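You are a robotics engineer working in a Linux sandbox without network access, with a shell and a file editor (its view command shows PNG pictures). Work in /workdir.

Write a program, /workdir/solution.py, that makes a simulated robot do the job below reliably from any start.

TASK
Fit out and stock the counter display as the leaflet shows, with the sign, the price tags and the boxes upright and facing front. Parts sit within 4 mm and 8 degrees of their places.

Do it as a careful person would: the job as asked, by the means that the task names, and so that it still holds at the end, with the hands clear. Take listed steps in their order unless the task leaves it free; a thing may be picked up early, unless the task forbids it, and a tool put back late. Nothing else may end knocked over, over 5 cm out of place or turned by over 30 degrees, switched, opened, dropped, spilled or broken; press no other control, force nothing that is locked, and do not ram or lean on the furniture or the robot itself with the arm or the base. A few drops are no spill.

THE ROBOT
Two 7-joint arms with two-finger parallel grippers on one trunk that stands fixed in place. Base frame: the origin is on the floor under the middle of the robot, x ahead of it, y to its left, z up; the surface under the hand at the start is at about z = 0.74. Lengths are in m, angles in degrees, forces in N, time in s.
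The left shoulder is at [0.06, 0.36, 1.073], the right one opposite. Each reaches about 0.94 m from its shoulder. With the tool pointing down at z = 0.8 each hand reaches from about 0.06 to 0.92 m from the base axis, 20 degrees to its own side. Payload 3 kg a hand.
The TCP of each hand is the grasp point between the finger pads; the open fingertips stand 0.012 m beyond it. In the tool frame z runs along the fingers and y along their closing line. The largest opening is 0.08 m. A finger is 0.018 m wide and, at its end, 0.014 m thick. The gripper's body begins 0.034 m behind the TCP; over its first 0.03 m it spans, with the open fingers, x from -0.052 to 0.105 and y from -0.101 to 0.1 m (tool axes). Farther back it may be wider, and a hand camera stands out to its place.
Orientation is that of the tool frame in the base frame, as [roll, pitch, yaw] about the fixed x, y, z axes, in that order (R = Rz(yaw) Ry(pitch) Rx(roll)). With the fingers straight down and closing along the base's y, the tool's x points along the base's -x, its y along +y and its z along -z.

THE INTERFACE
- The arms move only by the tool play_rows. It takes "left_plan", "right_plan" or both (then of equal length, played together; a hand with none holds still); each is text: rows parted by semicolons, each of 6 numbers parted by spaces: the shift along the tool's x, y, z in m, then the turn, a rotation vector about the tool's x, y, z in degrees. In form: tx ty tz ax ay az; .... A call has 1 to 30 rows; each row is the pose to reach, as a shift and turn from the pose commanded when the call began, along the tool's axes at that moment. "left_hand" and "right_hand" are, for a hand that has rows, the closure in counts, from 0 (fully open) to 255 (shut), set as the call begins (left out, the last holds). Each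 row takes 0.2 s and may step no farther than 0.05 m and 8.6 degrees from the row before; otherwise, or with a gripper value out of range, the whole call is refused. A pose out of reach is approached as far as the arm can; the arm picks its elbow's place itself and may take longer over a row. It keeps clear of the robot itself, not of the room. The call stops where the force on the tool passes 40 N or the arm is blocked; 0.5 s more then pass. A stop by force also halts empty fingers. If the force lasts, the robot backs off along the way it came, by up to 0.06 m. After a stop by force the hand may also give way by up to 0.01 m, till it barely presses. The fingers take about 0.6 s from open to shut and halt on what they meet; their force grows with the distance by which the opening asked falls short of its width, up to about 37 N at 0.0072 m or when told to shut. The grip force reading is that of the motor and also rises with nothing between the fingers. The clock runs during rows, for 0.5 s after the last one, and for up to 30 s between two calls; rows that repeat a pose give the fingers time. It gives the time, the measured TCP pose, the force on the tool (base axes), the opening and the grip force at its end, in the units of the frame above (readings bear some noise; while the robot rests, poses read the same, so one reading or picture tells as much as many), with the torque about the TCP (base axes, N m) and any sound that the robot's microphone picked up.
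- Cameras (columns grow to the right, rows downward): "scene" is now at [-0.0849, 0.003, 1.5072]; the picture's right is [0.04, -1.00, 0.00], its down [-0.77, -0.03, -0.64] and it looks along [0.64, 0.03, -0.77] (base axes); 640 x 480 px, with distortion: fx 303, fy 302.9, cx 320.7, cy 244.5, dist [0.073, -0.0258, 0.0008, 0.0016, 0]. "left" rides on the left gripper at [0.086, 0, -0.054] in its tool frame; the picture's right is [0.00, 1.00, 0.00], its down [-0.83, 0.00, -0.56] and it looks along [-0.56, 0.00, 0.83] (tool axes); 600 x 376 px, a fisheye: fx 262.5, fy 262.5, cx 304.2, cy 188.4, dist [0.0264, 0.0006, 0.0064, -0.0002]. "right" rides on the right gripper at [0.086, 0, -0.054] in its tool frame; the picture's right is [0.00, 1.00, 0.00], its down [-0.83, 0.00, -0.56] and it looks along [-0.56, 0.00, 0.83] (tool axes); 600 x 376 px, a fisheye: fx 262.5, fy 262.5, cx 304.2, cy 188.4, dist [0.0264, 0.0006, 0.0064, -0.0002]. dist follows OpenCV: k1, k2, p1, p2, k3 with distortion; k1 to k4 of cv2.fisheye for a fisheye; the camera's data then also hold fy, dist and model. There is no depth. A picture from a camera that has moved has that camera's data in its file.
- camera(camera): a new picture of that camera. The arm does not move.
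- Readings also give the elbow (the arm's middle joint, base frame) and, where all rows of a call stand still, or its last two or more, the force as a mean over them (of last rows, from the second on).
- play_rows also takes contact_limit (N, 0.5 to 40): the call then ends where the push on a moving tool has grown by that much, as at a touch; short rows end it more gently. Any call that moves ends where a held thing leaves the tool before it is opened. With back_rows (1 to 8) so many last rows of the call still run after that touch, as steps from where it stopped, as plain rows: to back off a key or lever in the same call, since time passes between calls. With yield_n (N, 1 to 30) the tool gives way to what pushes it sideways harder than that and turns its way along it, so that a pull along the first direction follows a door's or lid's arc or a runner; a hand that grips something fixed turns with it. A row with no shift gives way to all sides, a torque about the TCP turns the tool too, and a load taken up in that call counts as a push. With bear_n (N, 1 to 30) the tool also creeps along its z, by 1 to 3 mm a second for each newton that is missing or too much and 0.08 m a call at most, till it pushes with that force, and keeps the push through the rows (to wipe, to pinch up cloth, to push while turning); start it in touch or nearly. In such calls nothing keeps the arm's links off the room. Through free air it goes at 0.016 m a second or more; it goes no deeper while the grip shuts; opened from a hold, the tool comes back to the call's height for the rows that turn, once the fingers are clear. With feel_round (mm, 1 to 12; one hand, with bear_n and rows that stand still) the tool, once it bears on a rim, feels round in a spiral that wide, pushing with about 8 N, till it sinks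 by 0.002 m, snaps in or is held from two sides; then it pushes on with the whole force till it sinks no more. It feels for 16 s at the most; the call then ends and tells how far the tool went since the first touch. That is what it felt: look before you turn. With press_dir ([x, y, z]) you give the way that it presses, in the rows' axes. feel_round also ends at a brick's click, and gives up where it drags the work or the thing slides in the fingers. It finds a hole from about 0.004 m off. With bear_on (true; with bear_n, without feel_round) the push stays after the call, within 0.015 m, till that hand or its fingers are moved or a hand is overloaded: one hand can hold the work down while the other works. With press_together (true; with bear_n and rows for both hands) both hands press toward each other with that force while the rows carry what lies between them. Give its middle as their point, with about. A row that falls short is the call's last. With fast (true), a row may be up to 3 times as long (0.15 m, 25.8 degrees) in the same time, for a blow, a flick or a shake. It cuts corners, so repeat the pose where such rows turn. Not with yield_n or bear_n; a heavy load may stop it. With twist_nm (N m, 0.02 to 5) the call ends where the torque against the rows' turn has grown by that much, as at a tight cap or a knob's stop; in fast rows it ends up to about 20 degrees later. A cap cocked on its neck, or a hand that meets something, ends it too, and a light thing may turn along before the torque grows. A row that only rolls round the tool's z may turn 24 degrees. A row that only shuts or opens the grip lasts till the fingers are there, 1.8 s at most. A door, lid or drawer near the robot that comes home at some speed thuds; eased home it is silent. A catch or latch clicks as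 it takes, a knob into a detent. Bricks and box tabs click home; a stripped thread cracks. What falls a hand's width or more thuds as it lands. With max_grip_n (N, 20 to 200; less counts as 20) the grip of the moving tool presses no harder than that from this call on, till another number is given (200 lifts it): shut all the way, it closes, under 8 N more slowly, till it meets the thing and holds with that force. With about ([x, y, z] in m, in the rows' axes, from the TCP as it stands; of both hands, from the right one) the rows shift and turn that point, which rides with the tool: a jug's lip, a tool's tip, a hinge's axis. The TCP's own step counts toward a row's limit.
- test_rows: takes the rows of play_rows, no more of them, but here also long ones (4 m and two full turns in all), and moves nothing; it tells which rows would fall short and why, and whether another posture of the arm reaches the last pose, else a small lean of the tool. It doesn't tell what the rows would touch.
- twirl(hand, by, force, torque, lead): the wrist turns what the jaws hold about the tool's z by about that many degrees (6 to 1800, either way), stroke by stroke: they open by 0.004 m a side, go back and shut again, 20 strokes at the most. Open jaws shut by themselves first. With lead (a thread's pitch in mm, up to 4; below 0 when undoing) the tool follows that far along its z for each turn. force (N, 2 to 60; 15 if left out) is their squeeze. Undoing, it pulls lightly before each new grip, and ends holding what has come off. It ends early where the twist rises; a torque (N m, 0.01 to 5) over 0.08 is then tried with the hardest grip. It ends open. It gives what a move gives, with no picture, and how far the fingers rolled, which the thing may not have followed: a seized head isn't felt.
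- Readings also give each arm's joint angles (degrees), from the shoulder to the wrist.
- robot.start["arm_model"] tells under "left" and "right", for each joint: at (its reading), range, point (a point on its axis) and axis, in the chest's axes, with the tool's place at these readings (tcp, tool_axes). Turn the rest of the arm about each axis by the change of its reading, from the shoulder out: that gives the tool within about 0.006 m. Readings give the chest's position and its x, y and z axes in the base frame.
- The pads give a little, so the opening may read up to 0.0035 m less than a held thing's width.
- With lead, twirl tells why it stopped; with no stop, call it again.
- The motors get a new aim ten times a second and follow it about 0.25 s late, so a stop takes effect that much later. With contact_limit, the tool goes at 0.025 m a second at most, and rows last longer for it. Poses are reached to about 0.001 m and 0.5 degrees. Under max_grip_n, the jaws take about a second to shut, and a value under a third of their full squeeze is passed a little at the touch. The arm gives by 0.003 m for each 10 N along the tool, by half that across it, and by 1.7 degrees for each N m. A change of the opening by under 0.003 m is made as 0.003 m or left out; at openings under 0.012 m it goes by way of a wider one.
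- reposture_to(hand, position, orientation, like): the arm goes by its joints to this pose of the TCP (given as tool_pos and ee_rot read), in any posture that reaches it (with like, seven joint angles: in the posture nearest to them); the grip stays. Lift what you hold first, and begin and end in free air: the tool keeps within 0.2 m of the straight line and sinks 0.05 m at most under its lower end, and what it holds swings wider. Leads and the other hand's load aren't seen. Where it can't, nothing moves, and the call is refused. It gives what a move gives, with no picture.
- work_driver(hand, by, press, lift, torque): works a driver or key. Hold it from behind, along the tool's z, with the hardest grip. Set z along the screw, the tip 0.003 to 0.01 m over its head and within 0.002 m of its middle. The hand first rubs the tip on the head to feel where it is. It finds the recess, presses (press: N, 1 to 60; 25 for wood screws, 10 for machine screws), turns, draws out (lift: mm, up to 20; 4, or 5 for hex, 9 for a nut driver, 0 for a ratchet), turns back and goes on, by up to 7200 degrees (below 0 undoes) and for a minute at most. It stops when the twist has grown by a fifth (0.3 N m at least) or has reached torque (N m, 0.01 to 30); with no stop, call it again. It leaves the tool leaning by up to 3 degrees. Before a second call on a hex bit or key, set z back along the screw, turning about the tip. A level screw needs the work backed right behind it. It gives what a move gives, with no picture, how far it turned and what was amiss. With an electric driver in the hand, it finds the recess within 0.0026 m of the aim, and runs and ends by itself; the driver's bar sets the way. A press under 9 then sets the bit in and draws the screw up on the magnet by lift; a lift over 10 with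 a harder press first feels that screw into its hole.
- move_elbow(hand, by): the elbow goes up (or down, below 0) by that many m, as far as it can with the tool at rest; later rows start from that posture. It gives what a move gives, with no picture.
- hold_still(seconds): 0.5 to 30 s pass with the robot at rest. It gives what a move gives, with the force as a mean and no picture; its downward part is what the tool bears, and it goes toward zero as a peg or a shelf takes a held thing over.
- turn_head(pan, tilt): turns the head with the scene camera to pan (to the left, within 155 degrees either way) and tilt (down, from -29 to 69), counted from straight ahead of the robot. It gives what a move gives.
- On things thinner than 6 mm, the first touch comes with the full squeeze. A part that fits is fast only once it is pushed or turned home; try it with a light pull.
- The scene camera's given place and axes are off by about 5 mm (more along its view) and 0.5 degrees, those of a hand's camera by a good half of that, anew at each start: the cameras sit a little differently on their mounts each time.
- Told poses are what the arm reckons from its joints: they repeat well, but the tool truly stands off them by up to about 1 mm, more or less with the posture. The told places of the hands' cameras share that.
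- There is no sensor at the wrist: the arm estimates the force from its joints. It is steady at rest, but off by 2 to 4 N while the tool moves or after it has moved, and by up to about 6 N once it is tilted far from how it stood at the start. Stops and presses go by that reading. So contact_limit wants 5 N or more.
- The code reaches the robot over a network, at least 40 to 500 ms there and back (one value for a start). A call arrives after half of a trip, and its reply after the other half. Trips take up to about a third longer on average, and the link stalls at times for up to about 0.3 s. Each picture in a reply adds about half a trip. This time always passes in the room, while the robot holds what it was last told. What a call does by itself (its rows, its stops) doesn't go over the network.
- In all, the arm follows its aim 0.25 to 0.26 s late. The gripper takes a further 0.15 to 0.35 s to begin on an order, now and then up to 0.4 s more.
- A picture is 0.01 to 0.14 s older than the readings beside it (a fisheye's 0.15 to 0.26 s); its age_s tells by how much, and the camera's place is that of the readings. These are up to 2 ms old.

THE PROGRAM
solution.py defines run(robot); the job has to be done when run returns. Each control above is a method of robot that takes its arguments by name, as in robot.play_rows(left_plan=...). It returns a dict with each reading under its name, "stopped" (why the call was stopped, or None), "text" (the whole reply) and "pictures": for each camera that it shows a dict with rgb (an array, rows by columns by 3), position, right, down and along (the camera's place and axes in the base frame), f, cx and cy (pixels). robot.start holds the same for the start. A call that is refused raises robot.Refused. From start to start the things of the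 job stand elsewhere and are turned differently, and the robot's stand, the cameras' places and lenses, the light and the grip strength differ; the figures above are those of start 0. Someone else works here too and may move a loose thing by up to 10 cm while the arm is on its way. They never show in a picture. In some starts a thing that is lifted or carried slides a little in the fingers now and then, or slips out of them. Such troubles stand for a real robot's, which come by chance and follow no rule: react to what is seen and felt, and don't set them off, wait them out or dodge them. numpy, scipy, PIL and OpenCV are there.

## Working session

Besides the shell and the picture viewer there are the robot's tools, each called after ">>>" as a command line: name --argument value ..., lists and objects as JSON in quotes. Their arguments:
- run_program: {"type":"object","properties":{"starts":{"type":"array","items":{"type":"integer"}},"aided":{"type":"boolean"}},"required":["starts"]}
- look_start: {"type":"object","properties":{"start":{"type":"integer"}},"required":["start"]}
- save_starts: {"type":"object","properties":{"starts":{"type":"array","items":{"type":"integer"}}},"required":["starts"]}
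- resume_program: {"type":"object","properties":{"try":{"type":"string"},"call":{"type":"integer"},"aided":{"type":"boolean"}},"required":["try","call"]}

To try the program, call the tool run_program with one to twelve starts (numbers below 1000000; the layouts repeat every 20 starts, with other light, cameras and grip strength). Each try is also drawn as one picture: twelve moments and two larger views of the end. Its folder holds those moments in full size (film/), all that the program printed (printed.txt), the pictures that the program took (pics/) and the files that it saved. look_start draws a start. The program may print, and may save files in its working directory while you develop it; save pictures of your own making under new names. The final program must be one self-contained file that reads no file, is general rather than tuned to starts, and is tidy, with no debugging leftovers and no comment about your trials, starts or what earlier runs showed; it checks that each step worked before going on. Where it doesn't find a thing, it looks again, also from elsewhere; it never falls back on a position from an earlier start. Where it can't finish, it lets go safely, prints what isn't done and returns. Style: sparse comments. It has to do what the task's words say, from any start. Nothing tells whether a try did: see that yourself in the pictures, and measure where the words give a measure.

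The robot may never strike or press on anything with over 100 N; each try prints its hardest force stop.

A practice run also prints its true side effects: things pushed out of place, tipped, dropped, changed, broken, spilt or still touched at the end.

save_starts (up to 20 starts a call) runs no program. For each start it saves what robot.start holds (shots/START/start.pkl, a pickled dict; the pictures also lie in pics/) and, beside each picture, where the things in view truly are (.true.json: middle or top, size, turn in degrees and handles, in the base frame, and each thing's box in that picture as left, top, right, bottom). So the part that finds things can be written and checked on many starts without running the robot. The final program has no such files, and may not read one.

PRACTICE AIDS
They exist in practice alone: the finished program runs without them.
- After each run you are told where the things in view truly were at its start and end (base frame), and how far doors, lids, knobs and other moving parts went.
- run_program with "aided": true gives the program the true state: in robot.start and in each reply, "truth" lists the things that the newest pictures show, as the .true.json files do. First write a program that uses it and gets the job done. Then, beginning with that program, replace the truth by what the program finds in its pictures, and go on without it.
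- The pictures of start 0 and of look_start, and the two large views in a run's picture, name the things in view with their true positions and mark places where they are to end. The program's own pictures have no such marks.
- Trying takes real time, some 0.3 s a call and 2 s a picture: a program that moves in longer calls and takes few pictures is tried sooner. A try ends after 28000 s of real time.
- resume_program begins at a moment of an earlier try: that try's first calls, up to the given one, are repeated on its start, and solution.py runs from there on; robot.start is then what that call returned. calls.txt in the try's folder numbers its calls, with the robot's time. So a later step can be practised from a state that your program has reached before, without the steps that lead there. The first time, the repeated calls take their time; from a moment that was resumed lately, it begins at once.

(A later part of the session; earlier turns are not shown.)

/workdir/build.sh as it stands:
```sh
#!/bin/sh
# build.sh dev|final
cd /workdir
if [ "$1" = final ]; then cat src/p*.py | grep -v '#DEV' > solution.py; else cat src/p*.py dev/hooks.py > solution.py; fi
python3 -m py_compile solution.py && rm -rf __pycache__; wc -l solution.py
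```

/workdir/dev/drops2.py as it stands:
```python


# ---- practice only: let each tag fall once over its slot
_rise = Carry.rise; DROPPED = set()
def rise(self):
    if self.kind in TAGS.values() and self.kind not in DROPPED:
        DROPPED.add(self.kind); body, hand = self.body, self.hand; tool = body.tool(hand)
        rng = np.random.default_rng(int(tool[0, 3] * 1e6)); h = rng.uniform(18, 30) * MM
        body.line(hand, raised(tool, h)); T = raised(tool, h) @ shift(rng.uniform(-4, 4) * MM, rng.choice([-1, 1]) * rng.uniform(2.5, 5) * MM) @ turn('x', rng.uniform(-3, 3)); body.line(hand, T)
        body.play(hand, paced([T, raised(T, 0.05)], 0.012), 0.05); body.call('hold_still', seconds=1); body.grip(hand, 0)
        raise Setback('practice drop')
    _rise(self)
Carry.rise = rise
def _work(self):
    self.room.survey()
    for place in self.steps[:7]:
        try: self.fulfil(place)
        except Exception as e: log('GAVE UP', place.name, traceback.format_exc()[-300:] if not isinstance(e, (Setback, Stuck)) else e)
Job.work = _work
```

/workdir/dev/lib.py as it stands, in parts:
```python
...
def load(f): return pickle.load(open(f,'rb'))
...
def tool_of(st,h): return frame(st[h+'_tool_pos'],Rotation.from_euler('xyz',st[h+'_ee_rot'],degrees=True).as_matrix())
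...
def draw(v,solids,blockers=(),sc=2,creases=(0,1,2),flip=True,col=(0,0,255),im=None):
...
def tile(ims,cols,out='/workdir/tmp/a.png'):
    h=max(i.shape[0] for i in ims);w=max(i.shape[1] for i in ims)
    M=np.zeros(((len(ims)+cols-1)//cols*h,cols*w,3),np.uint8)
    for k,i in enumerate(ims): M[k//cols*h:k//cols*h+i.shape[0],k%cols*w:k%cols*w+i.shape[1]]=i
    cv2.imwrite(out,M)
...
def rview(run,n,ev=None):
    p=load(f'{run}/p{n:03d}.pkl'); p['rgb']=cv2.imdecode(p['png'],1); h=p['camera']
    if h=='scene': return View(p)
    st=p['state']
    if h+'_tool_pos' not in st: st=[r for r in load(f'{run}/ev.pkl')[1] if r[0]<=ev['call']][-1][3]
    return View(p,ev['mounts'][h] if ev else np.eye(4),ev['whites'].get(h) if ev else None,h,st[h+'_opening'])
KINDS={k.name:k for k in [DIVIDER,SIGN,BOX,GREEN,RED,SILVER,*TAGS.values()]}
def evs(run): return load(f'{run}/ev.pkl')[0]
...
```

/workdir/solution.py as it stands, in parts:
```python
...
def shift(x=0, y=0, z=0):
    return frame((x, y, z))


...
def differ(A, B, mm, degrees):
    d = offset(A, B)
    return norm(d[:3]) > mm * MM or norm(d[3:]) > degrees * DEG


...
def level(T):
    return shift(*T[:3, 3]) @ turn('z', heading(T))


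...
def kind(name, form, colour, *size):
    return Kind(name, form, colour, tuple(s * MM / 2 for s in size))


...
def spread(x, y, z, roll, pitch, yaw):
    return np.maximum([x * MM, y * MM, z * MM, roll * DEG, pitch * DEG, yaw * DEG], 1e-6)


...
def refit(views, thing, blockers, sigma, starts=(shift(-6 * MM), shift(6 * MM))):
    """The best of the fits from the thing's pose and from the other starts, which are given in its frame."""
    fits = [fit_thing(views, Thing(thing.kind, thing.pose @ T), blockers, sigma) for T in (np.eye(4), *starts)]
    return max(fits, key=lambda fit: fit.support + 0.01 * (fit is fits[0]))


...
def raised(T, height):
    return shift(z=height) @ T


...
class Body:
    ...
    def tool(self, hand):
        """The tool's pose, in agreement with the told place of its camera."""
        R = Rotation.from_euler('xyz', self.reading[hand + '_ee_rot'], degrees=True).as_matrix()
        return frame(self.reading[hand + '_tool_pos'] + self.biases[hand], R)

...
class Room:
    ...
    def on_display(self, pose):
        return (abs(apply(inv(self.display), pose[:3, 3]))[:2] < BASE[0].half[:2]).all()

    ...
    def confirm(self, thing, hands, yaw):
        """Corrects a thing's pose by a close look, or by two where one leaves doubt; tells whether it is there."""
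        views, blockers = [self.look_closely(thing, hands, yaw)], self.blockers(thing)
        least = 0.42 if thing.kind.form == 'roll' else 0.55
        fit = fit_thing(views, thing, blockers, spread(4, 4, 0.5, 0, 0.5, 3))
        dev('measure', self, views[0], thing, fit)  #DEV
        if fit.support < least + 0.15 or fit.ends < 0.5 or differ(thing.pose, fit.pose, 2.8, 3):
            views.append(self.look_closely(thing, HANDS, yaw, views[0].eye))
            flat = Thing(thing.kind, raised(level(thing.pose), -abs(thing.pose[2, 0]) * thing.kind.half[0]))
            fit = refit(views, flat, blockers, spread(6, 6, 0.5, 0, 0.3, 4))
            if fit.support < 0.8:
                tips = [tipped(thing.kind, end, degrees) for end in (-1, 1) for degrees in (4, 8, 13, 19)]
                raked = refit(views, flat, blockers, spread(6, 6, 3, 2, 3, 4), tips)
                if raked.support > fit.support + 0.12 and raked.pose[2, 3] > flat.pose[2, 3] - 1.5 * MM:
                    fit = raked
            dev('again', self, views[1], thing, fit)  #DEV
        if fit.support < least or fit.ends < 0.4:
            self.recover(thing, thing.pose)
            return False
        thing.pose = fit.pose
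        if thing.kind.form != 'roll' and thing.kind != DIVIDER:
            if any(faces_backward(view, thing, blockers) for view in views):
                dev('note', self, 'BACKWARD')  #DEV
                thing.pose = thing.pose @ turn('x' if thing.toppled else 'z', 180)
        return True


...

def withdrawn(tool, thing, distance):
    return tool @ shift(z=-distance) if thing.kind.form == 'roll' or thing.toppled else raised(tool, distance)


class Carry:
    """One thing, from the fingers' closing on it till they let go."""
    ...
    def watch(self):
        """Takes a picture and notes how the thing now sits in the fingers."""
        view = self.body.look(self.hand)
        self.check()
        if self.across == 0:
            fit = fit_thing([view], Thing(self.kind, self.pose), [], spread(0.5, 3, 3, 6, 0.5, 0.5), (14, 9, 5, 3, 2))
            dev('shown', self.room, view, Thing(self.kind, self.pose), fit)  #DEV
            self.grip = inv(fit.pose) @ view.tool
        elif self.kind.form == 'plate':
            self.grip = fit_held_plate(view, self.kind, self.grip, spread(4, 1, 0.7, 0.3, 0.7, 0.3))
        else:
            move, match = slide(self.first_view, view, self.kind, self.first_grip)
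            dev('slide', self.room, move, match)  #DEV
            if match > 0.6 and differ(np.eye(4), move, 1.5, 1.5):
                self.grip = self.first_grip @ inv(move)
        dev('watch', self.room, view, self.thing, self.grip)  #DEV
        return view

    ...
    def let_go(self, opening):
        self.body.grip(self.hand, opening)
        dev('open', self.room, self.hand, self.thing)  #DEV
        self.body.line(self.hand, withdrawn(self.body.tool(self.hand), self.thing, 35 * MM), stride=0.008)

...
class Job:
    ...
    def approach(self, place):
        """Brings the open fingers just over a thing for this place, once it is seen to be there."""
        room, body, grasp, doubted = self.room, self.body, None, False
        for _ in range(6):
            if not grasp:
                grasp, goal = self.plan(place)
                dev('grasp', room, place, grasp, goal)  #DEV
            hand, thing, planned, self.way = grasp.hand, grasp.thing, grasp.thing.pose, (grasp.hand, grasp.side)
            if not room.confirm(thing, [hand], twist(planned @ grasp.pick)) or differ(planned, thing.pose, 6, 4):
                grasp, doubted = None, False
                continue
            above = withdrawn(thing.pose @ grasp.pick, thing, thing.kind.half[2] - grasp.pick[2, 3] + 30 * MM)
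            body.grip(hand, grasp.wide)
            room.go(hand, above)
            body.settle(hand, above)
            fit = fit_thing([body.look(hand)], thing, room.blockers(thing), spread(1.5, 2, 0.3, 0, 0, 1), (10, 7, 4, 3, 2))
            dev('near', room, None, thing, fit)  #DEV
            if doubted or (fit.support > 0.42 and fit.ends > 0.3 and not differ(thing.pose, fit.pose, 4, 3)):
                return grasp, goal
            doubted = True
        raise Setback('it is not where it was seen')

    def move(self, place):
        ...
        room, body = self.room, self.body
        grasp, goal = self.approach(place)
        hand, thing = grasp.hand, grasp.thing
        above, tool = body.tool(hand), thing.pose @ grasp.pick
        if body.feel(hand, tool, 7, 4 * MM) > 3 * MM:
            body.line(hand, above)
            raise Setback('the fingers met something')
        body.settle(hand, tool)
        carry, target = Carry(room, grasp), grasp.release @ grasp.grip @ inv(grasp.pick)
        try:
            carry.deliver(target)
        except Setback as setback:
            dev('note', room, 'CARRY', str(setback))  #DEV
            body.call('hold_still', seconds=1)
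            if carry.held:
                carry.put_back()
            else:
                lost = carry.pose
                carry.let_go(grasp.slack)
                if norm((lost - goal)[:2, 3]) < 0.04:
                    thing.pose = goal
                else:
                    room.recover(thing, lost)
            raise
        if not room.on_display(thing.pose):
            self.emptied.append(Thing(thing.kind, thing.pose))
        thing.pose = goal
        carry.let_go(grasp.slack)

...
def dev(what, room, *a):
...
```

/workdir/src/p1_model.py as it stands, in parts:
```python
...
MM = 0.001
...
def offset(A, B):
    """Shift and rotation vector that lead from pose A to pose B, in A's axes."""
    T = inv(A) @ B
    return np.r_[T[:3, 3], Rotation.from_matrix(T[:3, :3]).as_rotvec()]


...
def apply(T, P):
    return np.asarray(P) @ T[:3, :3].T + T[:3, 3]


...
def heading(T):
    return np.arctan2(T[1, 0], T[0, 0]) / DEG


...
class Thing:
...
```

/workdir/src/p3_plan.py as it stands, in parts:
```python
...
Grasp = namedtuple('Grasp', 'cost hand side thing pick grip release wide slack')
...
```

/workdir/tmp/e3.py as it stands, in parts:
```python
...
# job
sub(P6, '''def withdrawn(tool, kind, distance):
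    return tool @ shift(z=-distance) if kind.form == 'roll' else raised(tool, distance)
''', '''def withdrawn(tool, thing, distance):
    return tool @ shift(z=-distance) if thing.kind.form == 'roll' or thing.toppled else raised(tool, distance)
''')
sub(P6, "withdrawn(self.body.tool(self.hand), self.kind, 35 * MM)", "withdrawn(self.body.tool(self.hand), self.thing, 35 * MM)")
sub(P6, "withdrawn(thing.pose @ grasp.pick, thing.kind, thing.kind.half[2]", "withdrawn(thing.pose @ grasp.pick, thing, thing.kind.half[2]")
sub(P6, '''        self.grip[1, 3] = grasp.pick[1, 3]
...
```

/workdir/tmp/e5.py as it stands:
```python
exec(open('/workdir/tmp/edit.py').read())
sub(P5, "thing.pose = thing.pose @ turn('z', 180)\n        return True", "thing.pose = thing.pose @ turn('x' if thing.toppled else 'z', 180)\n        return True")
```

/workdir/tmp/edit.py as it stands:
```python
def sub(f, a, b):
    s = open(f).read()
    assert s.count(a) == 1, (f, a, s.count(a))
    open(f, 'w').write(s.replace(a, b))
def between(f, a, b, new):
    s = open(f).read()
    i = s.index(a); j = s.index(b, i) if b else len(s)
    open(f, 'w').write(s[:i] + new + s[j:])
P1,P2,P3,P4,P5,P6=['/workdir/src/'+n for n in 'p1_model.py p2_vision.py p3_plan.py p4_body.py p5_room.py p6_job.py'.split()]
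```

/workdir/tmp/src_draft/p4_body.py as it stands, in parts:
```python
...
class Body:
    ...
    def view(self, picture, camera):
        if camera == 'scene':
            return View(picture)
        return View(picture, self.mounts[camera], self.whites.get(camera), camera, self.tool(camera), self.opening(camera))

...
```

```bash
cd /workdir; for r in runs/027_*; do echo == $r; sed -n '/^yellow tag/,$p' $r/log.txt | grep -v 'reposture_to\|hold_still\| scan ' | cut -c1-130 | grep -v '^  \(watch\|sight\|note.*practice\)' | head -64; done
```

```text
== runs/027_start1
yellow tag: l c1.7 s-9 cam-1 ln0 rl0 rel[0 0] t=299
  pre p31 #143 sup1.00 [0.6 -1.1 -0.1 0.0 0.1 -0.6] e1.00 true[-0.7 -0.3 0.1] y1 t0
  near p32 #149 sup1.00 [-0.2 0.1 -0.0 -0.0 0.0 0.4] e1.00 true[-0.6 -0.4 0.1] y0 t0
  gripped p33 #155 op2.6 F[-0.9 0.7 0.9] true[-0.8 -0.8 0.2] y1 t0 d[-0.0 0.0 0.0 0.0 0.0 -0.0]
  hunt p36 #174 sup0.90 [0.0 0.0 -0.0 0.0 -0.0 -0.0] e0.84 true[-1.4 -0.6 -3.4] y1 t0 th1 n181
yellow tag: r c2.1 s-16 cam+1 ln2 rl0 rel[0 0] t=374
  pre p37 #178 sup1.00 [-0.7 0.4 -0.1 0.0 -0.2 0.5] e1.00 true[1.1 -0.6 0.2] y-0 t0
  near p38 #184 sup1.00 [0.3 -0.6 -0.0 0.0 0.0 -0.5] e1.00 true[0.8 0.1 0.2] y0 t0
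  gripped p39 #190 op2.6 F[-1.9 -0.5 -1.5] true[1.1 -0.2 0.2] y-0 t0 d[0.0 0.0 0.0 -0.0 0.0 0.0]
  down p40 #198 short0.7 F[-1.1 0.4 1.1]  q[34 54 14 66 -14 63 -37]
  down p41 #203 short2.7 F[-0.4 0.6 5.9]  q[35 57 13 65 -14 62 -36]
  post p42 #208 sup0.93 [-1.1 -0.6 -0.0 0.0 -0.1 0.1] e0.87 true[1.7 0.7 0.1] y0 t0
green tag: r c1.0 s1 cam+1 ln-0 rl0 rel[0 0] t=445
  pre p43 #210 sup1.00 [-1.1 -1.0 -0.1 0.0 -0.1 0.4] e1.00 true[1.7 0.7 0.1] y-0 t0
  near p44 #216 sup0.99 [0.2 0.0 -0.0 -0.0 -0.0 -0.3] e1.00 true[1.5 0.6 0.1] y0 t0
  gripped p45 #222 op2.6 F[-0.7 -0.5 0.4] true[1.7 0.3 0.1] y-0 t0 d[-0.0 0.0 0.0 0.0 -0.0 -0.0]
  hunt p48 #239 sup0.80 [-0.0 0.0 -0.0 -0.0 0.0 0.0] e0.91 true[1.2 0.3 -1.0] y-0 t110 th-110 n209
  pre p49 #242 sup0.99 [-0.4 2.4 0.3 0.0 0.0 0.4] e0.98 true[1.6 0.9 1.4] y-0 t110 th-110 n66
  note p49 #242 SETBACK no hand can take it there
  pre p50 #244 sup0.99 [-0.3 0.5 0.2 -0.0 0.0 0.2] e0.98 true[1.9 0.9 1.9] y0 t110 th-110 n66
  note p50 #244 SETBACK no hand can take it there
  pre p51 #246 sup0.75 [0.8 -2.5 0.2 0.0 -0.0 0.6] e0.83 true[1.1 -0.2 -0.3] y0 t110 th-110 n84
  note p51 #246 SETBACK no hand can take it there
  pre p52 #248 sup0.98 [-0.5 1.2 -0.1 0.0 0.1 -1.6] e0.98 true[1.6 0.3 0.8] y-0 t110 th-110 n65
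  note p52 #248 SETBACK no hand can take it there
  pre p53 #253 sup0.98 [1.1 -5.1 0.7 0.0 -0.0 5.0] e0.96 true[0.6 -2.1 -3.8] y1 t110 th-110 n100
  again p54 #258 sup0.18 [1.5 -0.5 1.9 110.1 -0.5 0.8] e0.17 true[0.1 -1.7 1.0] y-1 t110 th0 n22
  hunt p57 #267 sup0.73 [-0.0 0.0 0.0 -0.0 0.0 -0.0] e0.88 true[0.8 -0.4 -1.3] y-0 t110 th-108 n189
  note p57 #267 SETBACK no hand can take it there
  pre p58 #272 sup0.96 [-0.4 1.6 0.1 -0.0 0.2 -0.9] e1.00 true[1.2 0.0 0.2] y-0 t110 th-108 n64
  note p58 #272 SETBACK no hand can take it there
  pre p59 #277 sup0.96 [0.4 -6.2 0.9 -0.0 -0.2 6.5] e0.91 true[0.9 -2.7 -5.5] y2 t110 th-108 n96
  again p60 #282 sup0.18 [2.7 0.2 1.3 108.0 0.4 0.9] e0.17 true[-1.5 -1.2 0.7] y-0 t110 th0 n21
  hunt p63 #291 sup0.80 [0.0 -0.0 -0.0 -0.0 -0.0 -0.0] e0.92 true[0.6 -0.2 -1.2] y-0 t110 th-109 n210
  note p63 #291 SETBACK no hand can take it there
GAVE UP green tag gave up on the green tag
white tag: l c0.9 s-1 cam-1 ln0 rl0 rel[0 0] t=691
  pre p64 #293 sup0.99 [0.0 0.7 -0.0 0.0 0.1 -0.4] e0.97 true[-0.6 -0.6 0.1] y0 t0
  near p65 #299 sup1.00 [0.3 -0.0 0.0 0.0 -0.0 -0.1] e1.00 true[-0.9 -0.6 0.0] y0 t0
  gripped p66 #305 op2.6 F[-0.1 0.3 -0.5] true[-0.6 -0.7 0.1] y0 t0 d[-0.0 0.0 0.0 -0.0 0.0 -0.0]
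  hunt p69 #328 sup0.97 [-0.0 0.0 0.0 0.0 -0.0 -0.0] e0.99 true[-0.1 -0.1 -0.7] y0 t14 th-14 n280
white tag: r c1.3 s-16 cam+1 ln-0 rl0 rel[0 0] t=776
  pre p70 #335 sup0.98 [-1.1 -1.0 -0.3 -0.0 -0.3 -0.8] e0.97 true[1.0 1.0 -0.7] y1 t14
  near p71 #341 sup0.89 [-0.4 0.8 0.0 -0.0 0.0 0.6] e0.97 true[1.4 0.1 -0.5] y0 t14
  gripped p72 #347 op2.6 F[1.6 -0.7 -0.2] true[1.1 0.3 -0.9] y1 t14 d[0.0 0.0 0.0 0.0 -0.0 -0.0]
  down p73 #355 short1.1 F[-1.3 -0.2 0.8]  q[58 42 -6 98 6 40 -37]
  down p74 #360 short3.0 F[-2.0 1.7 7.6]  q[59 44 -7 98 8 38 -38]
  post p75 #365 sup0.88 [0.0 -1.1 -0.1 -0.0 -0.1 -0.2] e0.69 true[1.3 0.7 -0.7] y-0 t0
red tag: l c2.6 s5 cam-1 ln-11 rl0 rel[0 0] t=853
  pre p76 #371 sup1.00 [0.7 -0.5 -0.1 -0.0 0.1 -0.2] e1.00 true[-0.4 -0.4 0.1] y1 t0
  near p77 #377 sup1.00 [-0.2 0.2 -0.0 0.0 0.0 0.4] e1.00 true[-0.2 -0.6 0.1] y0 t0
  gripped p78 #383 op2.6 F[-0.5 -0.1 0.4] true[-0.4 -0.5 0.1] y-0 t0 d[0.0 -0.0 0.0 -0.0 0.0 0.0]
   #386 ['heard: thud']
  hunt p81 #404 sup0.65 [-0.0 0.0 0.0 0.0 -0.0 0.0] e0.05  th27 n70
  hunt p106 #488 sup0.23 [0.0 -0.0 -0.0 -0.0 0.0 0.0] e0.25  th-128 n40
GAVE UP red tag the red tag was not found
FINAL 12 unseen; white tag [0.8 -0.6 -0.7]; upper divider [0.4 1.0 0.7]
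real 493 s cpu 112
== runs/027_start18
yellow tag: l c0.9 s-1 cam-1 ln0 rl0 rel[0 0] t=260
  pre p31 #139 sup0.97 [0.9 -0.2 -0.1 -0.0 0.2 0.4] e0.95 true[0.2 -0.5 0.1] y-0 t0
  near p32 #145 sup1.00 [0.6 -0.6 0.0 -0.0 -0.0 -0.4] e1.00 true[-0.5 0.1 0.1] y0 t0
  gripped p33 #151 op2.6 F[0.7 0.7 0.0] true[0.3 -0.1 0.1] y-0 t0 d[0.0 -0.0 0.0 -0.0 0.0 -0.0]
  hunt p36 #172 sup0.76 [0.0 0.0 0.0 -0.0 -0.0 -0.0] e0.67 true[0.5 -0.6 -3.2] y-1 t0 th2 n124
yellow tag: l c3.9 s-0 cam-1 ln0 rl0 rel[0 0] t=334
  pre p37 #174 sup0.97 [0.2 -0.2 -0.1 0.0 0.2 0.4] e0.95 true[0.4 -1.0 0.1] y-0 t0
  near p38 #180 sup1.00 [0.1 -0.7 0.0 0.0 -0.0 -0.5] e1.00 true[0.3 -0.3 0.1] y0 t0
  gripped p39 #183 op2.6 F[0.7 0.4 0.0] true[0.4 0.1 -0.0] y-0 t0 d[-0.0 -0.0 0.0 -0.0 0.0 -0.0]
  down p40 #191 short0.4 F[0.0 0.2 0.9]  q[28 19 -18 128 10 34 -90]
  down p41 #196 short1.8 F[-1.1 0.5 5.8]  q[27 22 -16 128 11 31 -91]
  post p42 #201 sup0.97 [1.0 0.4 -0.0 -0.0 0.1 -0.2] e0.95 true[-0.4 0.1 0.2] y-0 t0
green tag: l c3.1 s-0 cam-1 ln-16 rl0 rel[0 0] t=385
  pre p43 #203 sup1.00 [0.1 -0.7 -0.1 -0.0 0.1 -0.3] e1.00 true[0.1 0.4 0.1] y0 t0
  near p44 #209 sup1.00 [-0.4 0.4 -0.0 -0.0 0.0 0.2] e1.00 true[0.5 0.0 0.1] y0 t0
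  gripped p45 #215 op2.6 F[0.8 -0.2 0.1] true[0.1 -0.6 0.1] y0 t0 d[0.0 -0.0 0.0 0.0 0.0 0.0]
  hunt p48 #236 sup0.94 [0.0 -0.0 -0.0 -0.0 0.0 -0.0] e0.96 true[-0.2 0.4 -0.5] y-0 t103 th104 n98
  pre p49 #239 sup0.98 [-0.6 -1.8 -0.3 -0.0 -0.1 0.1] e0.93 true[0.4 -0.4 1.2] y0 t103 th104 n41
  note p49 #239 SETBACK no hand can take it there
  pre p50 #241 sup1.00 [-0.3 0.0 -0.1 -0.0 -0.1 -0.2] e1.00 true[0.8 -0.5 1.2] y0 t103 th104 n43
  note p50 #241 SETBACK no hand can take it there
  pre p51 #243 sup1.00 [-0.1 -0.4 -0.1 0.0 -0.1 0.3] e1.00 true[0.9 -0.7 1.6] y0 t103 th104 n41
  note p51 #243 SETBACK no hand can take it there
  pre p52 #245 sup1.00 [0.3 0.4 -0.0 0.0 -0.0 -0.4] e1.00 true[0.6 -0.6 1.2] y0 t103 th104 n42
  note p52 #245 SETBACK no hand can take it there
  pre p53 #247 sup0.98 [0.1 0.3 -0.0 0.0 -0.1 -0.0] e0.93 true[0.5 -0.6 1.0] y0 t103 th104 n42
  note p53 #247 SETBACK no hand can take it there
  pre p54 #249 sup1.00 [-0.5 -0.5 0.0 -0.0 0.0 0.5] e1.00 true[1.0 -0.7 1.5] y0 t103 th104 n41
  note p54 #249 SETBACK no hand can take it there
  pre p55 #251 sup1.00 [0.4 0.2 -0.0 -0.0 -0.0 -0.2] e1.00 true[0.5 -0.7 1.2] y0 t103 th104 n42
  note p55 #251 SETBACK no hand can take it there
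GAVE UP green tag gave up on the green tag
white tag: r c1.7 s-16 cam+1 ln-0 rl0 rel[-0 0] t=508
  pre p56 #256 sup0.97 [-0.1 -1.2 -0.1 0.0 -0.1 0.1] e0.95 true[0.5 1.1 0.1] y-0 t0
  near p57 #262 sup1.00 [0.3 -0.2 -0.0 -0.0 -0.0 -0.2] e1.00 true[0.3 1.3 0.1] y0 t0
  gripped p58 #268 op2.6 F[-1.2 -0.1 -0.2] true[0.5 1.0 0.0] y-0 t0 d[-0.0 0.0 0.0 0.0 -0.0 -0.0]
  hunt p61 #285 sup0.89 [0.0 0.0 0.0 -0.0 -0.0 -0.0] e0.96 true[-0.3 0.1 -1.3] y0 t54 th-56 n208
white tag: r c3.8 s-0 cam-1 ln0 rl28 rel[-0 0] t=574
  pre p62 #287 sup0.92 [-0.6 1.5 0.0 0.0 -0.1 -0.3] e0.92 true[0.3 -0.8 -0.1] y0 t54 th-56 n100
  near p63 #293 sup0.36 [-0.9 -3.0 0.0 0.0 -0.0 -0.8] e0.29 true[1.2 0.9 -2.5] y1 t54 th-56 n40
  pre p64 #295 sup0.95 [0.1 0.2 0.0 0.0 -0.1 0.1] e0.92 true[0.2 -0.9 0.1] y0 t54 th-56 n106
  near p65 #301 sup0.63 [-0.7 -1.9 -0.0 0.0 -0.0 0.2] e0.36 true[0.9 0.1 -1.4] y-0 t54 th-56 n68
  gripped p66 #307 op71.4 F[-0.9 -0.4 -1.0] true[-0.4 -0.9 -0.0] y0 t54 d[-0.0 0.0 0.0 0.0 -0.0 0.0]
  shown p67 #309 sup0.44 [0.0 -0.1 -0.4 1.6 0.1 0.2] e0.02 true[0.2 0.2 -0.1] y0 t54 th-54 n77
  shown p68 #311 sup0.37 [0.2 1.5 -7.1 12.1 -0.0 0.0] e0.21 true[0.2 0.8 1.1] y-0 t2 th12 n64
  down p68 #316 short0.4 F[1.0 0.5 0.2]  q[68 50 -9 83 -10 41 -108]
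  shown p69 #317 sup0.79 [0.3 -1.8 -2.2 -8.3 -0.3 -0.2] e0.61 true[0.3 2.4 3.2] y1 t10 th-8 n138
  down p69 #321 short1.2 F[-0.3 0.3 -1.3]  q[73 52 -15 85 -17 36 -99]
  post p70 #325 sup0.94 [1.7 -0.9 -0.1 0.0 -0.2 0.4] e0.85 true[-0.4 1.2 -0.5] y-1 t0
red tag: r c4.9 s18 cam+1 ln-0 rl0 rel[-0 0] t=640
  pre p71 #327 sup0.37 [-4.2 -1.4 0.0 -0.0 0.0 1.0] e0.10 true[-18.1 -0.2 -0.0] y0 t0
  again p72 #333 sup0.48 [-7.7 -1.0 0.3 0.0 0.0 1.1] e0.11 true[-14.6 -0.7 -0.3] y0 t0
  hunt p75 #341 sup0.86 [0.0 0.0 0.0 -0.0 -0.0 0.0] e0.64 true[0.5 -2.8 -1.3] y0 t0 th4 n137
red tag: l c5.5 s23 cam-1 ln-32 rl0 rel[-0 0] t=677
  pre p76 #343 sup1.00 [0.3 -0.7 -0.0 0.0 0.1 -0.4] e1.00 true[-0.4 -0.3 0.0] y1 t0
  near p77 #349 sup1.00 [-0.3 0.2 -0.0 -0.0 0.0 0.4] e1.00 true[-0.1 -0.5 0.1] y0 t0
  gripped p78 #355 op2.6 F[-0.9 0.4 1.7] true[-0.3 0.2 -0.0] y-0 t0 d[0.0 0.0 0.0 -0.0 0.0 -0.0]
  hunt p81 #371 sup0.95 [0.0 0.0 -0.0 0.0 -0.0 0.0] e0.97 true[0.4 -1.1 -2.0] y0 t110 th-110 n222
red tag: l c13.0 s-0 cam-1 ln0 rl63 rel[-90 -10] t=736
  pre p82 #374 sup1.00 [-0.2 -0.0 0.2 -0.0 0.1 -1.4] e1.00 true[0.6 -1.3 -1.9] y-0 t110 th-110 n96
  near p83 #380 sup0.97 [0.1 0.6 0.1 0.0 -0.0 -0.1] e1.00 true[0.5 -1.2 -1.3] y-0 t110 th-110 n112
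  gripped p84 #386 op70.9 F[3.6 1.5 0.1] true[0.5 -1.3 -2.0] y-0 t110 d[-0.0 0.0 0.0 -0.0 -0.0 -0.0]
  shown p85 #388 sup1.00 [0.1 2.3 0.9 -1.0 0.1 0.4] e1.00 true[0.1 -1.0 0.9] y0 t110 th-111 n131
  down p85 #394 short0.6 F[3.1 1.0 0.4]  q[26 12 3 158 -64 4 92]
```

```bash
cd /workdir; sed -n '/^red tag: l c13/,$p' runs/027_start18/log.txt | grep -v 'reposture_to\|hold_still\| scan ' | cut -c1-150 | head -40; python3 - <<'EOF'
exec(open('/workdir/dev/lib.py').read())
run='runs/027_start18'; E=evs(run); ims=[]
for e in E:
    if e['what'] in('shown','near','hunt') and e['pic'] in (63,67,68,69,81,85):
        v=rview(run,e['pic'],e); k=KINDS[e['kind']]
        ims.append(draw(v,[Thing(k,e['fit'][0]).solid],sc=1))
tile(ims,3)
EOF
```

```text
red tag: l c13.0 s-0 cam-1 ln0 rl63 rel[-90 -10] t=736
  pre p82 #374 sup1.00 [-0.2 -0.0 0.2 -0.0 0.1 -1.4] e1.00 true[0.6 -1.3 -1.9] y-0 t110 th-110 n96
  near p83 #380 sup0.97 [0.1 0.6 0.1 0.0 -0.0 -0.1] e1.00 true[0.5 -1.2 -1.3] y-0 t110 th-110 n112
  gripped p84 #386 op70.9 F[3.6 1.5 0.1] true[0.5 -1.3 -2.0] y-0 t110 d[-0.0 0.0 0.0 -0.0 -0.0 -0.0]
  shown p85 #388 sup1.00 [0.1 2.3 0.9 -1.0 0.1 0.4] e1.00 true[0.1 -1.0 0.9] y0 t110 th-111 n131
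  watch p85 #388 op70.9 F[2.8 2.3 -1.0] true[0.3 -0.8 0.9] y0 t110 d[-0.1 2.3 0.6 -1.0 0.1 0.4]
  down p85 #394 short0.6 F[3.1 1.0 0.4]  q[26 12 3 158 -64 4 92]
  down p85 #398 short3.3 F[2.1 0.3 1.3] stopped in row 11 (left hand): q[32 18 -4 154 -81 2 108]
red tag: r c3.0 s-0 cam-1 ln0 rl30 rel[-0 0] t=801
  pre p86 #406 sup0.75 [-0.9 1.0 0.2 -0.0 0.1 0.9] e0.88 true[2.1 -3.6 0.8] y-0 t54 th-56 n81
  near p87 #412 sup0.82 [0.5 -3.3 -0.0 0.0 -0.0 -0.7] e0.47 true[1.6 -1.8 -1.9] y-0 t54 th-56 n49
  note p87 #414 SETBACK the fingers met something
red tag: l c4.4 s-0 cam-1 ln0 rl35 rel[-0 0] t=832
  pre p88 #420 sup0.90 [1.0 -2.9 0.0 0.0 0.1 -0.8] e0.84 true[1.1 -2.0 -1.6] y0 t54 th-56 n73
  again p89 #425 sup0.46 [2.3 -6.3 0.8 54.5 12.6 -0.5] e0.38 true[-0.1 -0.7 -4.9] y6 t54 th-2 n80
  hunt p92 #435 sup0.93 [-0.0 -0.0 0.0 0.0 0.0 -0.0] e0.97 true[0.2 0.7 -1.5] y0 t54 th-54 n175
red tag: r c1.5 s-0 cam-1 ln0 rl18 rel[-0 0] t=891
  pre p93 #440 sup1.00 [0.1 2.1 -0.0 0.0 0.0 0.5] e1.00 true[0.1 -0.6 0.3] y0 t54 th-54 n72
  near p94 #446 sup0.90 [0.2 -0.4 -0.2 0.0 0.0 -0.1] e0.97 true[-0.1 -0.2 0.1] y0 t54 th-54 n93
  note p94 #448 SETBACK the fingers met something
red tag: l c3.2 s-0 cam-1 ln0 rl17 rel[-0 0] t=922
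  pre p95 #454 sup1.00 [-1.4 1.6 0.4 0.0 0.1 0.4] e1.00 true[1.5 -1.8 1.4] y0 t54 th-54 n69
  near p96 #457 sup0.98 [0.8 -1.7 -0.1 -0.0 -0.0 -0.5] e1.00 true[0.7 -0.7 0.1] y0 t54 th-54 n106
  note p96 #459 SETBACK the fingers met something
red tag: l c3.5 s-0 cam-1 ln0 rl28 rel[-0 0] t=949
  pre p97 #462 sup0.94 [-1.0 -0.1 0.2 0.0 0.2 0.3] e0.94 true[2.5 -1.9 1.2] y0 t54 th-54 n77
  near p98 #468 sup0.71 [1.8 -2.2 -0.0 0.0 -0.0 -0.8] e0.34 true[0.7 -0.6 -0.5] y1 t54 th-54 n50
  note p98 #470 SETBACK the fingers met something
red tag: r c5.8 s-0 cam-1 ln0 rl32 rel[-0 0] t=972
  pre p99 #476 sup0.74 [0.1 1.9 0.3 0.0 0.2 0.3] e0.86 true[2.4 -3.2 2.6] y0 t54 th-54 n78
  near p100 #482 sup0.95 [-0.0 3.6 -0.0 -0.0 -0.0 -1.2] e0.33 true[2.6 -5.3 5.5] y1 t54 th-54 n42
  note p100 #484 SETBACK the fingers met something
red tag: l c7.4 s-0 cam-1 ln0 rl39 rel[-0 0] t=1004
  pre p101 #490 sup0.61 [-0.9 0.5 0.2 0.0 0.0 2.2] e0.88 true[3.2 -3.7 2.8] y-1 t54 th-54 n64
  again p102 #495 sup0.27 [0.6 1.9 1.3 53.6 -1.3 -0.3] e0.16 true[1.8 -5.4 3.4] y-0 t54 th0 n38
  hunt p105 #505 sup0.90 [0.0 0.0 0.0 0.0 0.0 -0.0] e0.95 true[0.3 1.3 -1.2] y1 t54 th-55 n171
red tag: r c4.6 s-0 cam-1 ln0 rl18 rel[-0 0] t=1064
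  pre p106 #510 sup1.00 [0.3 1.5 -0.1 0.0 -0.0 0.5] e1.00 true[-0.0 0.6 0.1] y0 t54 th-55 n71
  near p107 #516 sup0.92 [-0.1 0.2 -0.2 0.0 0.0 -0.2] e1.00 true[0.0 0.6 0.3] y1 t54 th-55 n94
  note p107 #518 SETBACK the fingers met something
```

View /workdir/tmp/a.png

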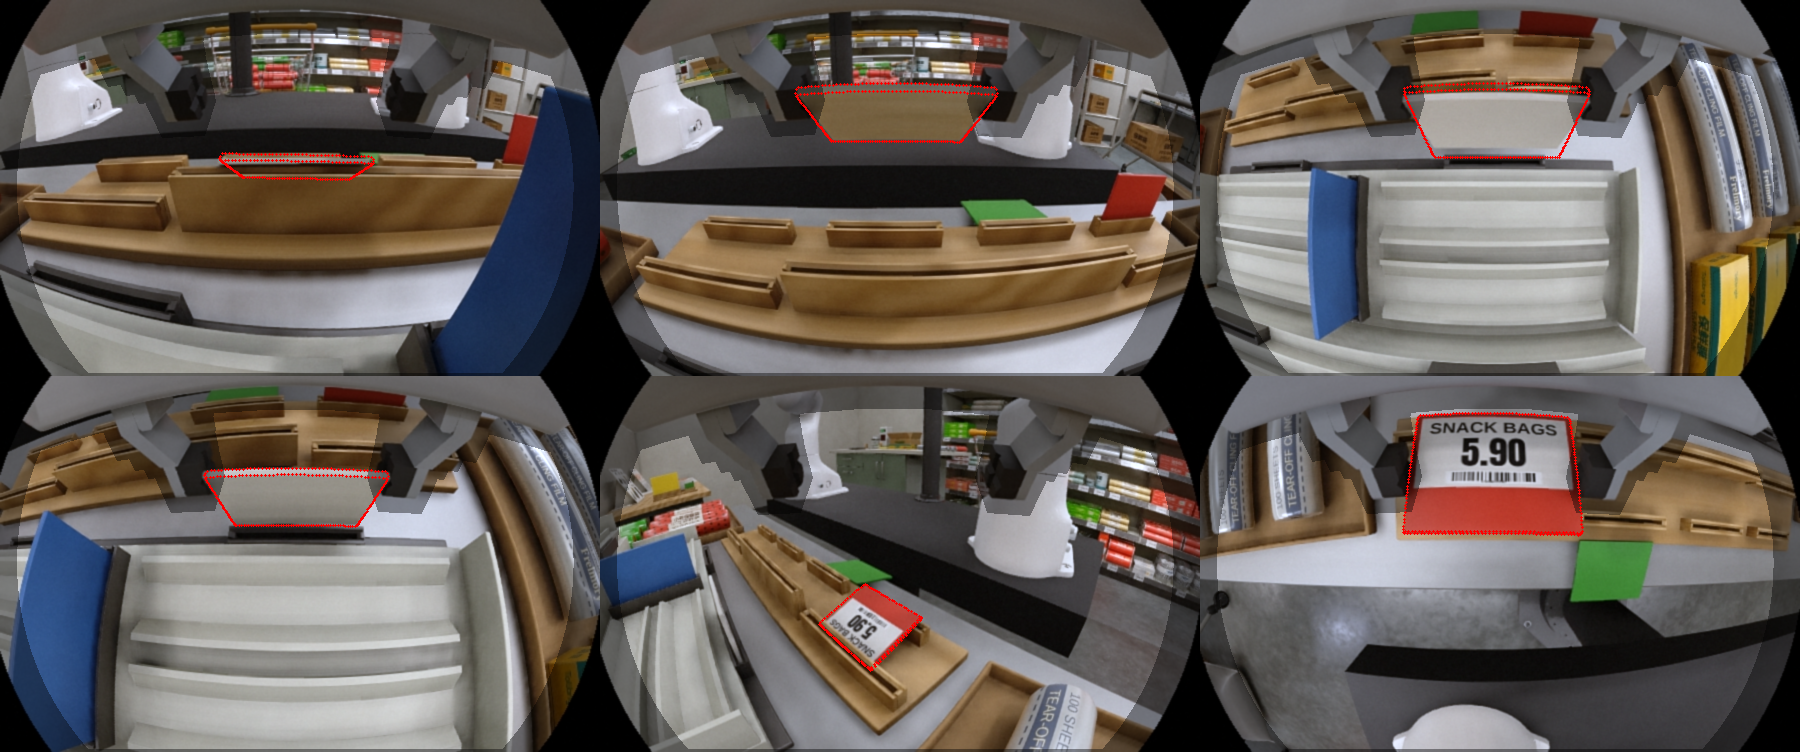

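```bash
cd /workdir; python3 - <<'EOF'
exec(open('/workdir/dev/lib.py').read())
run='runs/027_start18'; E,R=load(run+'/ev.pkl')
S=[e for e in E if e['what']=='survey'][0]
for k,p in S['things']:
    if KINDS[k].form=='plate': print(k,(p[:3,3]/MM).round(1),round(heading(p),1))
for c,name,kw,r in R:
    if c in (303,304,305,306,413,447,458,469,483,517) and name=='play_rows':
        h='left' if 'left_plan' in kw else 'right'; g=[e for e in E if e['what']=='grasp' and e['call']<c][-1]; n=[e for e in E if e['what']=='near' and e['call']<c][-1]
        T=tool_of(r,h); G=Grasp(*g['grasp']); want=n['pose']@G.pick
        print(c,h,(r['stopped'] or '')[:60],'F',np.round(r[h+'_ft_force'],1),'op',r[h+'_opening'],'short',(offset(T,want)[:3]/MM).round(1),'tip low',min(apply(T,[[9*MM*s,y*0.047,0.012] for s in(-1,1) for y in (-1,1)])[:,2]).round(4), 'tcp',(T[:3,3]/MM).round(0),'z',T[:3,2])
EOF
```

```text
sign [381.8 175.3 825. ] -90.0
divider [381.   -0.1 784. ] -89.8
divider [381.2 350.4 784. ] -90.2
yellow tag [323.7  11.1 779. ] -90.0
green tag [323.4 230.2 779. ] -90.1
white tag [323.2 120.5 779. ] -90.0
red tag [323.5 317.7 779. ] -91.3
303 right  F [ 0.1 -0.8  0. ] op 0.0798 short [-0.6 -0.8  0.8] tip low 0.7693 tcp [365. 128. 784.] z [-0.46 -0.01 -0.89]
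304 right  F [ 0.6 -0.8 -1. ] op 0.0798 short [-0.5  0.2  0.7] tip low 0.7693 tcp [365. 130. 784.] z [-0.46 -0.01 -0.89]
305 right  F [-1.  -0.7 -1.1] op 0.0798 short [-0.7 -0.9  0.7] tip low 0.7692 tcp [365. 128. 784.] z [-0.46 -0.01 -0.89]
306 right  F [-0.9 -0.4 -1. ] op 0.0714 short [-0.8 -1.   0.6] tip low 0.7691 tcp [365. 128. 784.] z [-0.46 -0.01 -0.89]
413 right stopped in row 8 (right hand): the force on the tool changed F [ 0.9 -0.7  0.9] op 0.08 short [-0.4  0.5 16.9] tip low 0.7819 tcp [371. 131. 797.] z [-0.43  0.   -0.9 ]
447 right stopped in row 9 (right hand): the force on the tool changed F [ 1.1 -1.9  0.3] op 0.08 short [ 0.3  0.4 18. ] tip low 0.7817 tcp [374. 128. 797.] z [-0.58  0.   -0.82]
458 left stopped in row 8 (left hand): the force on the tool changed  F [3.8 1.8 1.3] op 0.08 short [ 0.5  0.6 20.2] tip low 0.7811 tcp [375. 129. 796.] z [-0.59  0.   -0.81]
469 left stopped in row 8 (left hand): the force on the tool changed  F [2.1 1.9 1.9] op 0.08 short [-0.2 -0.8 16.3] tip low 0.7825 tcp [370. 129. 798.] z [-0.43  0.02 -0.9 ]
483 right stopped in row 8 (right hand): the force on the tool changed F [0.  0.2 0.9] op 0.08 short [-0.9 -0.6 22.3] tip low 0.7812 tcp [372. 129. 796.] z [-0.38  0.01 -0.93]
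517 right stopped in row 8 (right hand): the force on the tool changed F [ 1.3 -1.3 -0.6] op 0.08 short [ 0.8 -0.2 15.4] tip low 0.7813 tcp [374. 128. 796.] z [-0.59  0.   -0.8 ]
```

```bash
cd /workdir; cat > tmp/e6.py <<'EOF'
exec(open('/workdir/tmp/edit.py').read())
sub(P6, '''def withdrawn(tool, thing, distance):
    return tool @ shift(z=-distance) if thing.kind.form == 'roll' or thing.toppled else raised(tool, distance)
''', '''def withdrawn(tool, kind, distance):
    return tool @ shift(z=-distance) if kind.form == 'roll' else raised(tool, distance)
''')
sub(P6, "withdrawn(self.body.tool(self.hand), self.thing, 35 * MM)", "withdrawn(self.body.tool(self.hand), self.kind, 35 * MM)")
sub(P6, "withdrawn(thing.pose @ grasp.pick, thing, thing.kind.half[2]", "withdrawn(thing.pose @ grasp.pick, thing.kind, thing.kind.half[2]")
sub(P6, '''spread(0.5, 3, 3, 6, 0.5, 0.5), (14, 9, 5, 3, 2))
            dev('shown', self.room, view, Thing(self.kind, self.pose), fit)  #DEV
            self.grip = inv(fit.pose) @ view.tool
''', '''spread(0.5, 2, 2, 3, 0.5, 0.5), (9, 6, 4, 3, 2))
            dev('shown', self.room, view, Thing(self.kind, self.pose), fit)  #DEV
            if fit.support > 0.7:
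                self.grip = inv(fit.pose) @ view.tool
''')
sub(P6, '''        if not room.on_display(thing.pose):
            self.emptied.append(Thing(thing.kind, thing.pose))
''', '')
sub(P6, '''        carry, target = Carry(room, grasp)''', '''        if not room.on_display(thing.pose) and not differ(thing.pose, level(thing.pose), 1, 2):
            self.emptied.append(Thing(thing.kind, thing.pose))
        carry, target = Carry(room, grasp)''')
sub(P5, '''            fit = refit(views, flat, blockers, spread(6, 6, 0.5, 0, 0.3, 4))
''', '''            fit = refit(views, thing if thing.toppled else flat, blockers, spread(6, 6, 0.5, 0, 0.3, 4))
''')
EOF
python3 tmp/e6.py; ./build.sh dev; cat dev/drops2.py >> solution.py; sed -i "s/rng.choice(\[-1, 1\]) \* rng.uniform(2.5, 5)/rng.choice([-1, 1]) * rng.uniform(3, 6)/; s/h = rng.uniform(18, 30)/h = rng.uniform(20, 40)/" solution.py; python3 -m py_compile solution.py
```

```text
1751 solution.py
```

>>> run_program --starts '[3,14,7]' --aided true

```text
start 3: the program ran to its end; ended at 1459 s after 660 calls; force stops 0; side effects: none; picture: runs/028_start3/film.png
truly, at the start (base frame, m): counter display middle [0.675, 0.076, 0.797], turned -90.0 degrees; white price tag middle [0.371, 0.005, 0.779], turned -94.0 degrees; red price tag middle [0.385, 0.224, 0.779], turned -94.0 degrees; yellow price tag middle [0.364, -0.105, 0.779], turned -94.0 degrees; green price tag middle [0.378, 0.115, 0.779], turned -94.0 degrees; shelf divider middle [0.443, 0.231, 0.784], turned -94.0 degrees; shelf divider middle [0.421, -0.119, 0.784], turned -94.0 degrees; header sign middle [0.432, 0.056, 0.825], turned -94.0 degrees; mini cling film roll middle [0.47, 0.405, 0.767], turned 6.0 degrees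; mini cling film roll middle [0.465, 0.492, 0.767], turned 2.0 degrees; mini cling film roll middle [0.459, 0.58, 0.767], turned 5.0 degrees; mini cling film box middle [0.696, 0.398, 0.766], turned 5.0 degrees; mini cling film box middle [0.691, 0.473, 0.766], turned 3.0 degrees; mini cling film box middle [0.687, 0.548, 0.766], turned 4.0 degrees; mini cling film box middle [0.682, 0.623, 0.766], turned 2.0 degrees; snack bag roll middle [0.529, -0.272, 0.767], turned -178.0 degrees
truly, at the end (base frame, m): counter display middle [0.676, 0.076, 0.797], turned -89.0 degrees; white price tag middle [0.196, 0.004, 0.047], turned -95.0 degrees; red price tag middle [0.531, -0.038, 0.777], turned -90.0 degrees; yellow price tag middle [0.677, 0.189, 0.838], turned -90.0 degrees; green price tag middle [0.679, -0.037, 0.838], turned -90.0 degrees; shelf divider middle [0.75, 0.077, 0.859], turned 1.0 degrees; shelf divider middle [0.604, 0.075, 0.798], turned -180.0 degrees; header sign middle [0.823, 0.076, 0.9], turned -89.0 degrees; mini cling film roll middle [0.47, 0.405, 0.767], turned 6.0 degrees; mini cling film roll middle [0.465, 0.492, 0.767], turned 2.0 degrees; mini cling film roll middle [0.459, 0.58, 0.767], turned 5.0 degrees; mini cling film box middle [0.696, 0.398, 0.766], turned 5.0 degrees; mini cling film box middle [0.691, 0.473, 0.766], turned 3.0 degrees; mini cling film box middle [0.687, 0.548, 0.766], turned 4.0 degrees; mini cling film box middle [0.682, 0.623, 0.766], turned 2.0 degrees; snack bag roll middle [0.529, -0.272, 0.767], turned -178.0 degrees
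yellow tag: practice drop
green tag: practice drop
white tag: practice drop
white tag: no hand can take it there
red tag: practice drop
Not done: white tag; box, back; box, front; top box, back; top box, front; green roll, back; green roll, front; green roll, top; red roll, back; red roll, front; silver roll, back; silver roll, front; red roll, top; silver roll, top

start 14: the program ran to its end; ended at 1598 s after 698 calls; force stops 0; side effects: none; picture: runs/028_start14/film.png
truly, at the start (base frame, m): counter display middle [0.69, 0.01, 0.797], turned -91.0 degrees; white price tag middle [0.431, -0.029, 0.779], turned -90.0 degrees; red price tag middle [0.431, 0.191, 0.779], turned -90.0 degrees; yellow price tag middle [0.431, -0.139, 0.779], turned -90.0 degrees; green price tag middle [0.431, 0.081, 0.779], turned -90.0 degrees; shelf divider middle [0.489, 0.202, 0.784], turned -90.0 degrees; shelf divider middle [0.489, -0.148, 0.784], turned -90.0 degrees; header sign middle [0.489, 0.027, 0.825], turned -90.0 degrees; mini cling film roll middle [0.515, 0.365, 0.767], turned 1.0 degrees; mini cling film roll middle [0.517, 0.453, 0.767], turned -3.0 degrees; mini cling film roll middle [0.518, 0.541, 0.767], turned 0.0 degrees; mini cling film box middle [0.74, 0.341, 0.766], turned 0.0 degrees; mini cling film box middle [0.741, 0.416, 0.766], turned -2.0 degrees; mini cling film box middle [0.742, 0.491, 0.766], turned 0.0 degrees; mini cling film box middle [0.744, 0.566, 0.766], turned -2.0 degrees; snack bag roll middle [0.528, -0.3, 0.767], turned -179.0 degrees
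truly, at the end (base frame, m): counter display middle [0.69, 0.01, 0.797], turned -91.0 degrees; white price tag middle [0.365, -0.033, 0.741], turned -80.0 degrees; red price tag middle [0.542, -0.1, 0.777], turned -91.0 degrees; yellow price tag middle [0.694, 0.122, 0.838], turned -91.0 degrees; green price tag middle [0.392, 0.083, 0.747], turned -90.0 degrees; shelf divider middle [0.764, 0.009, 0.859], turned -1.0 degrees; shelf divider middle [0.617, 0.011, 0.798], turned 179.0 degrees; header sign middle [0.837, 0.007, 0.9], turned -91.0 degrees; mini cling film roll middle [0.515, 0.365, 0.767], turned 1.0 degrees; mini cling film roll middle [0.517, 0.453, 0.767], turned -3.0 degrees; mini cling film roll middle [0.518, 0.541, 0.767], turned 0.0 degrees; mini cling film box middle [0.74, 0.341, 0.766], turned 0.0 degrees; mini cling film box middle [0.741, 0.416, 0.766], turned -2.0 degrees; mini cling film box middle [0.742, 0.491, 0.766], turned 0.0 degrees; mini cling film box middle [0.744, 0.566, 0.766], turned -2.0 degrees; snack bag roll middle [0.528, -0.3, 0.767], turned -179.0 degrees
yellow tag: practice drop
green tag: practice drop
green tag: no hand can take it there
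green tag: no hand can take it there
green tag: no hand can take it there
green tag: no hand can take it there
green tag: no hand can take it there
green tag: no hand can take it there
green tag: no hand can take it there
white tag: practice drop
white tag: no hand can take it there
white tag: no hand can take it there
red tag: practice drop
Not done: green tag; white tag; box, back; box, front; top box, back; top box, front; green roll, back; green roll, front; green roll, top; red roll, back; red roll, front; silver roll, back; silver roll, front; red roll, top; silver roll, top

start 7: the program ran to its end; ended at 1131 s after 552 calls; force stops 0; side effects: none; picture: runs/028_start7/film.png
truly, at the start (base frame, m): counter display middle [0.741, 0.135, 0.797], turned 2.0 degrees; white price tag middle [0.305, 0.071, 0.779], turned -89.0 degrees; red price tag middle [0.302, 0.291, 0.779], turned -89.0 degrees; yellow price tag middle [0.306, -0.039, 0.779], turned -89.0 degrees; green price tag middle [0.303, 0.181, 0.779], turned -89.0 degrees; shelf divider middle [0.36, 0.301, 0.784], turned -89.0 degrees; shelf divider middle [0.364, -0.049, 0.784], turned -89.0 degrees; header sign middle [0.362, 0.126, 0.825], turned -89.0 degrees; mini cling film roll middle [0.401, 0.457, 0.767], turned 1.0 degrees; mini cling film roll middle [0.403, 0.544, 0.767], turned -3.0 degrees; mini cling film roll middle [0.405, 0.632, 0.767], turned 0.0 degrees; mini cling film box middle [0.625, 0.431, 0.766], turned 0.0 degrees; mini cling film box middle [0.627, 0.506, 0.766], turned -2.0 degrees; mini cling film box middle [0.629, 0.581, 0.766], turned -1.0 degrees; mini cling film box middle [0.631, 0.656, 0.766], turned -3.0 degrees; snack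 bag roll middle [0.467, -0.212, 0.767], turned -177.0 degrees
truly, at the end (base frame, m): counter display middle [0.741, 0.135, 0.797], turned 2.0 degrees; white price tag middle [0.635, -0.016, 0.777], turned 2.0 degrees; red price tag middle [0.144, 0.159, 0.047], turned 60.0 degrees; yellow price tag middle [0.628, 0.132, 0.838], turned 2.0 degrees; green price tag middle [0.853, 0.141, 0.838], turned 2.0 degrees; shelf divider middle [0.738, 0.209, 0.859], turned 92.0 degrees; shelf divider middle [0.744, 0.062, 0.798], turned -88.0 degrees; header sign middle [0.736, 0.282, 0.9], turned 2.0 degrees; mini cling film roll middle [0.401, 0.457, 0.767], turned 1.0 degrees; mini cling film roll middle [0.403, 0.544, 0.767], turned -3.0 degrees; mini cling film roll middle [0.405, 0.632, 0.767], turned 0.0 degrees; mini cling film box middle [0.625, 0.431, 0.766], turned 0.0 degrees; mini cling film box middle [0.627, 0.506, 0.766], turned -2.0 degrees; mini cling film box middle [0.629, 0.581, 0.766], turned -1.0 degrees; mini cling film box middle [0.631, 0.656, 0.766], turned -3.0 degrees; snack bag roll middle [0.467, -0.212, 0.767], turned -177.0 degrees
yellow tag: practice drop
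green tag: practice drop
white tag: practice drop
red tag: practice drop
Not done: red tag; box, back; box, front; top box, back; top box, front; green roll, back; green roll, front; green roll, top; red roll, back; red roll, front; silver roll, back; silver roll, front; red roll, top; silver roll, top
```

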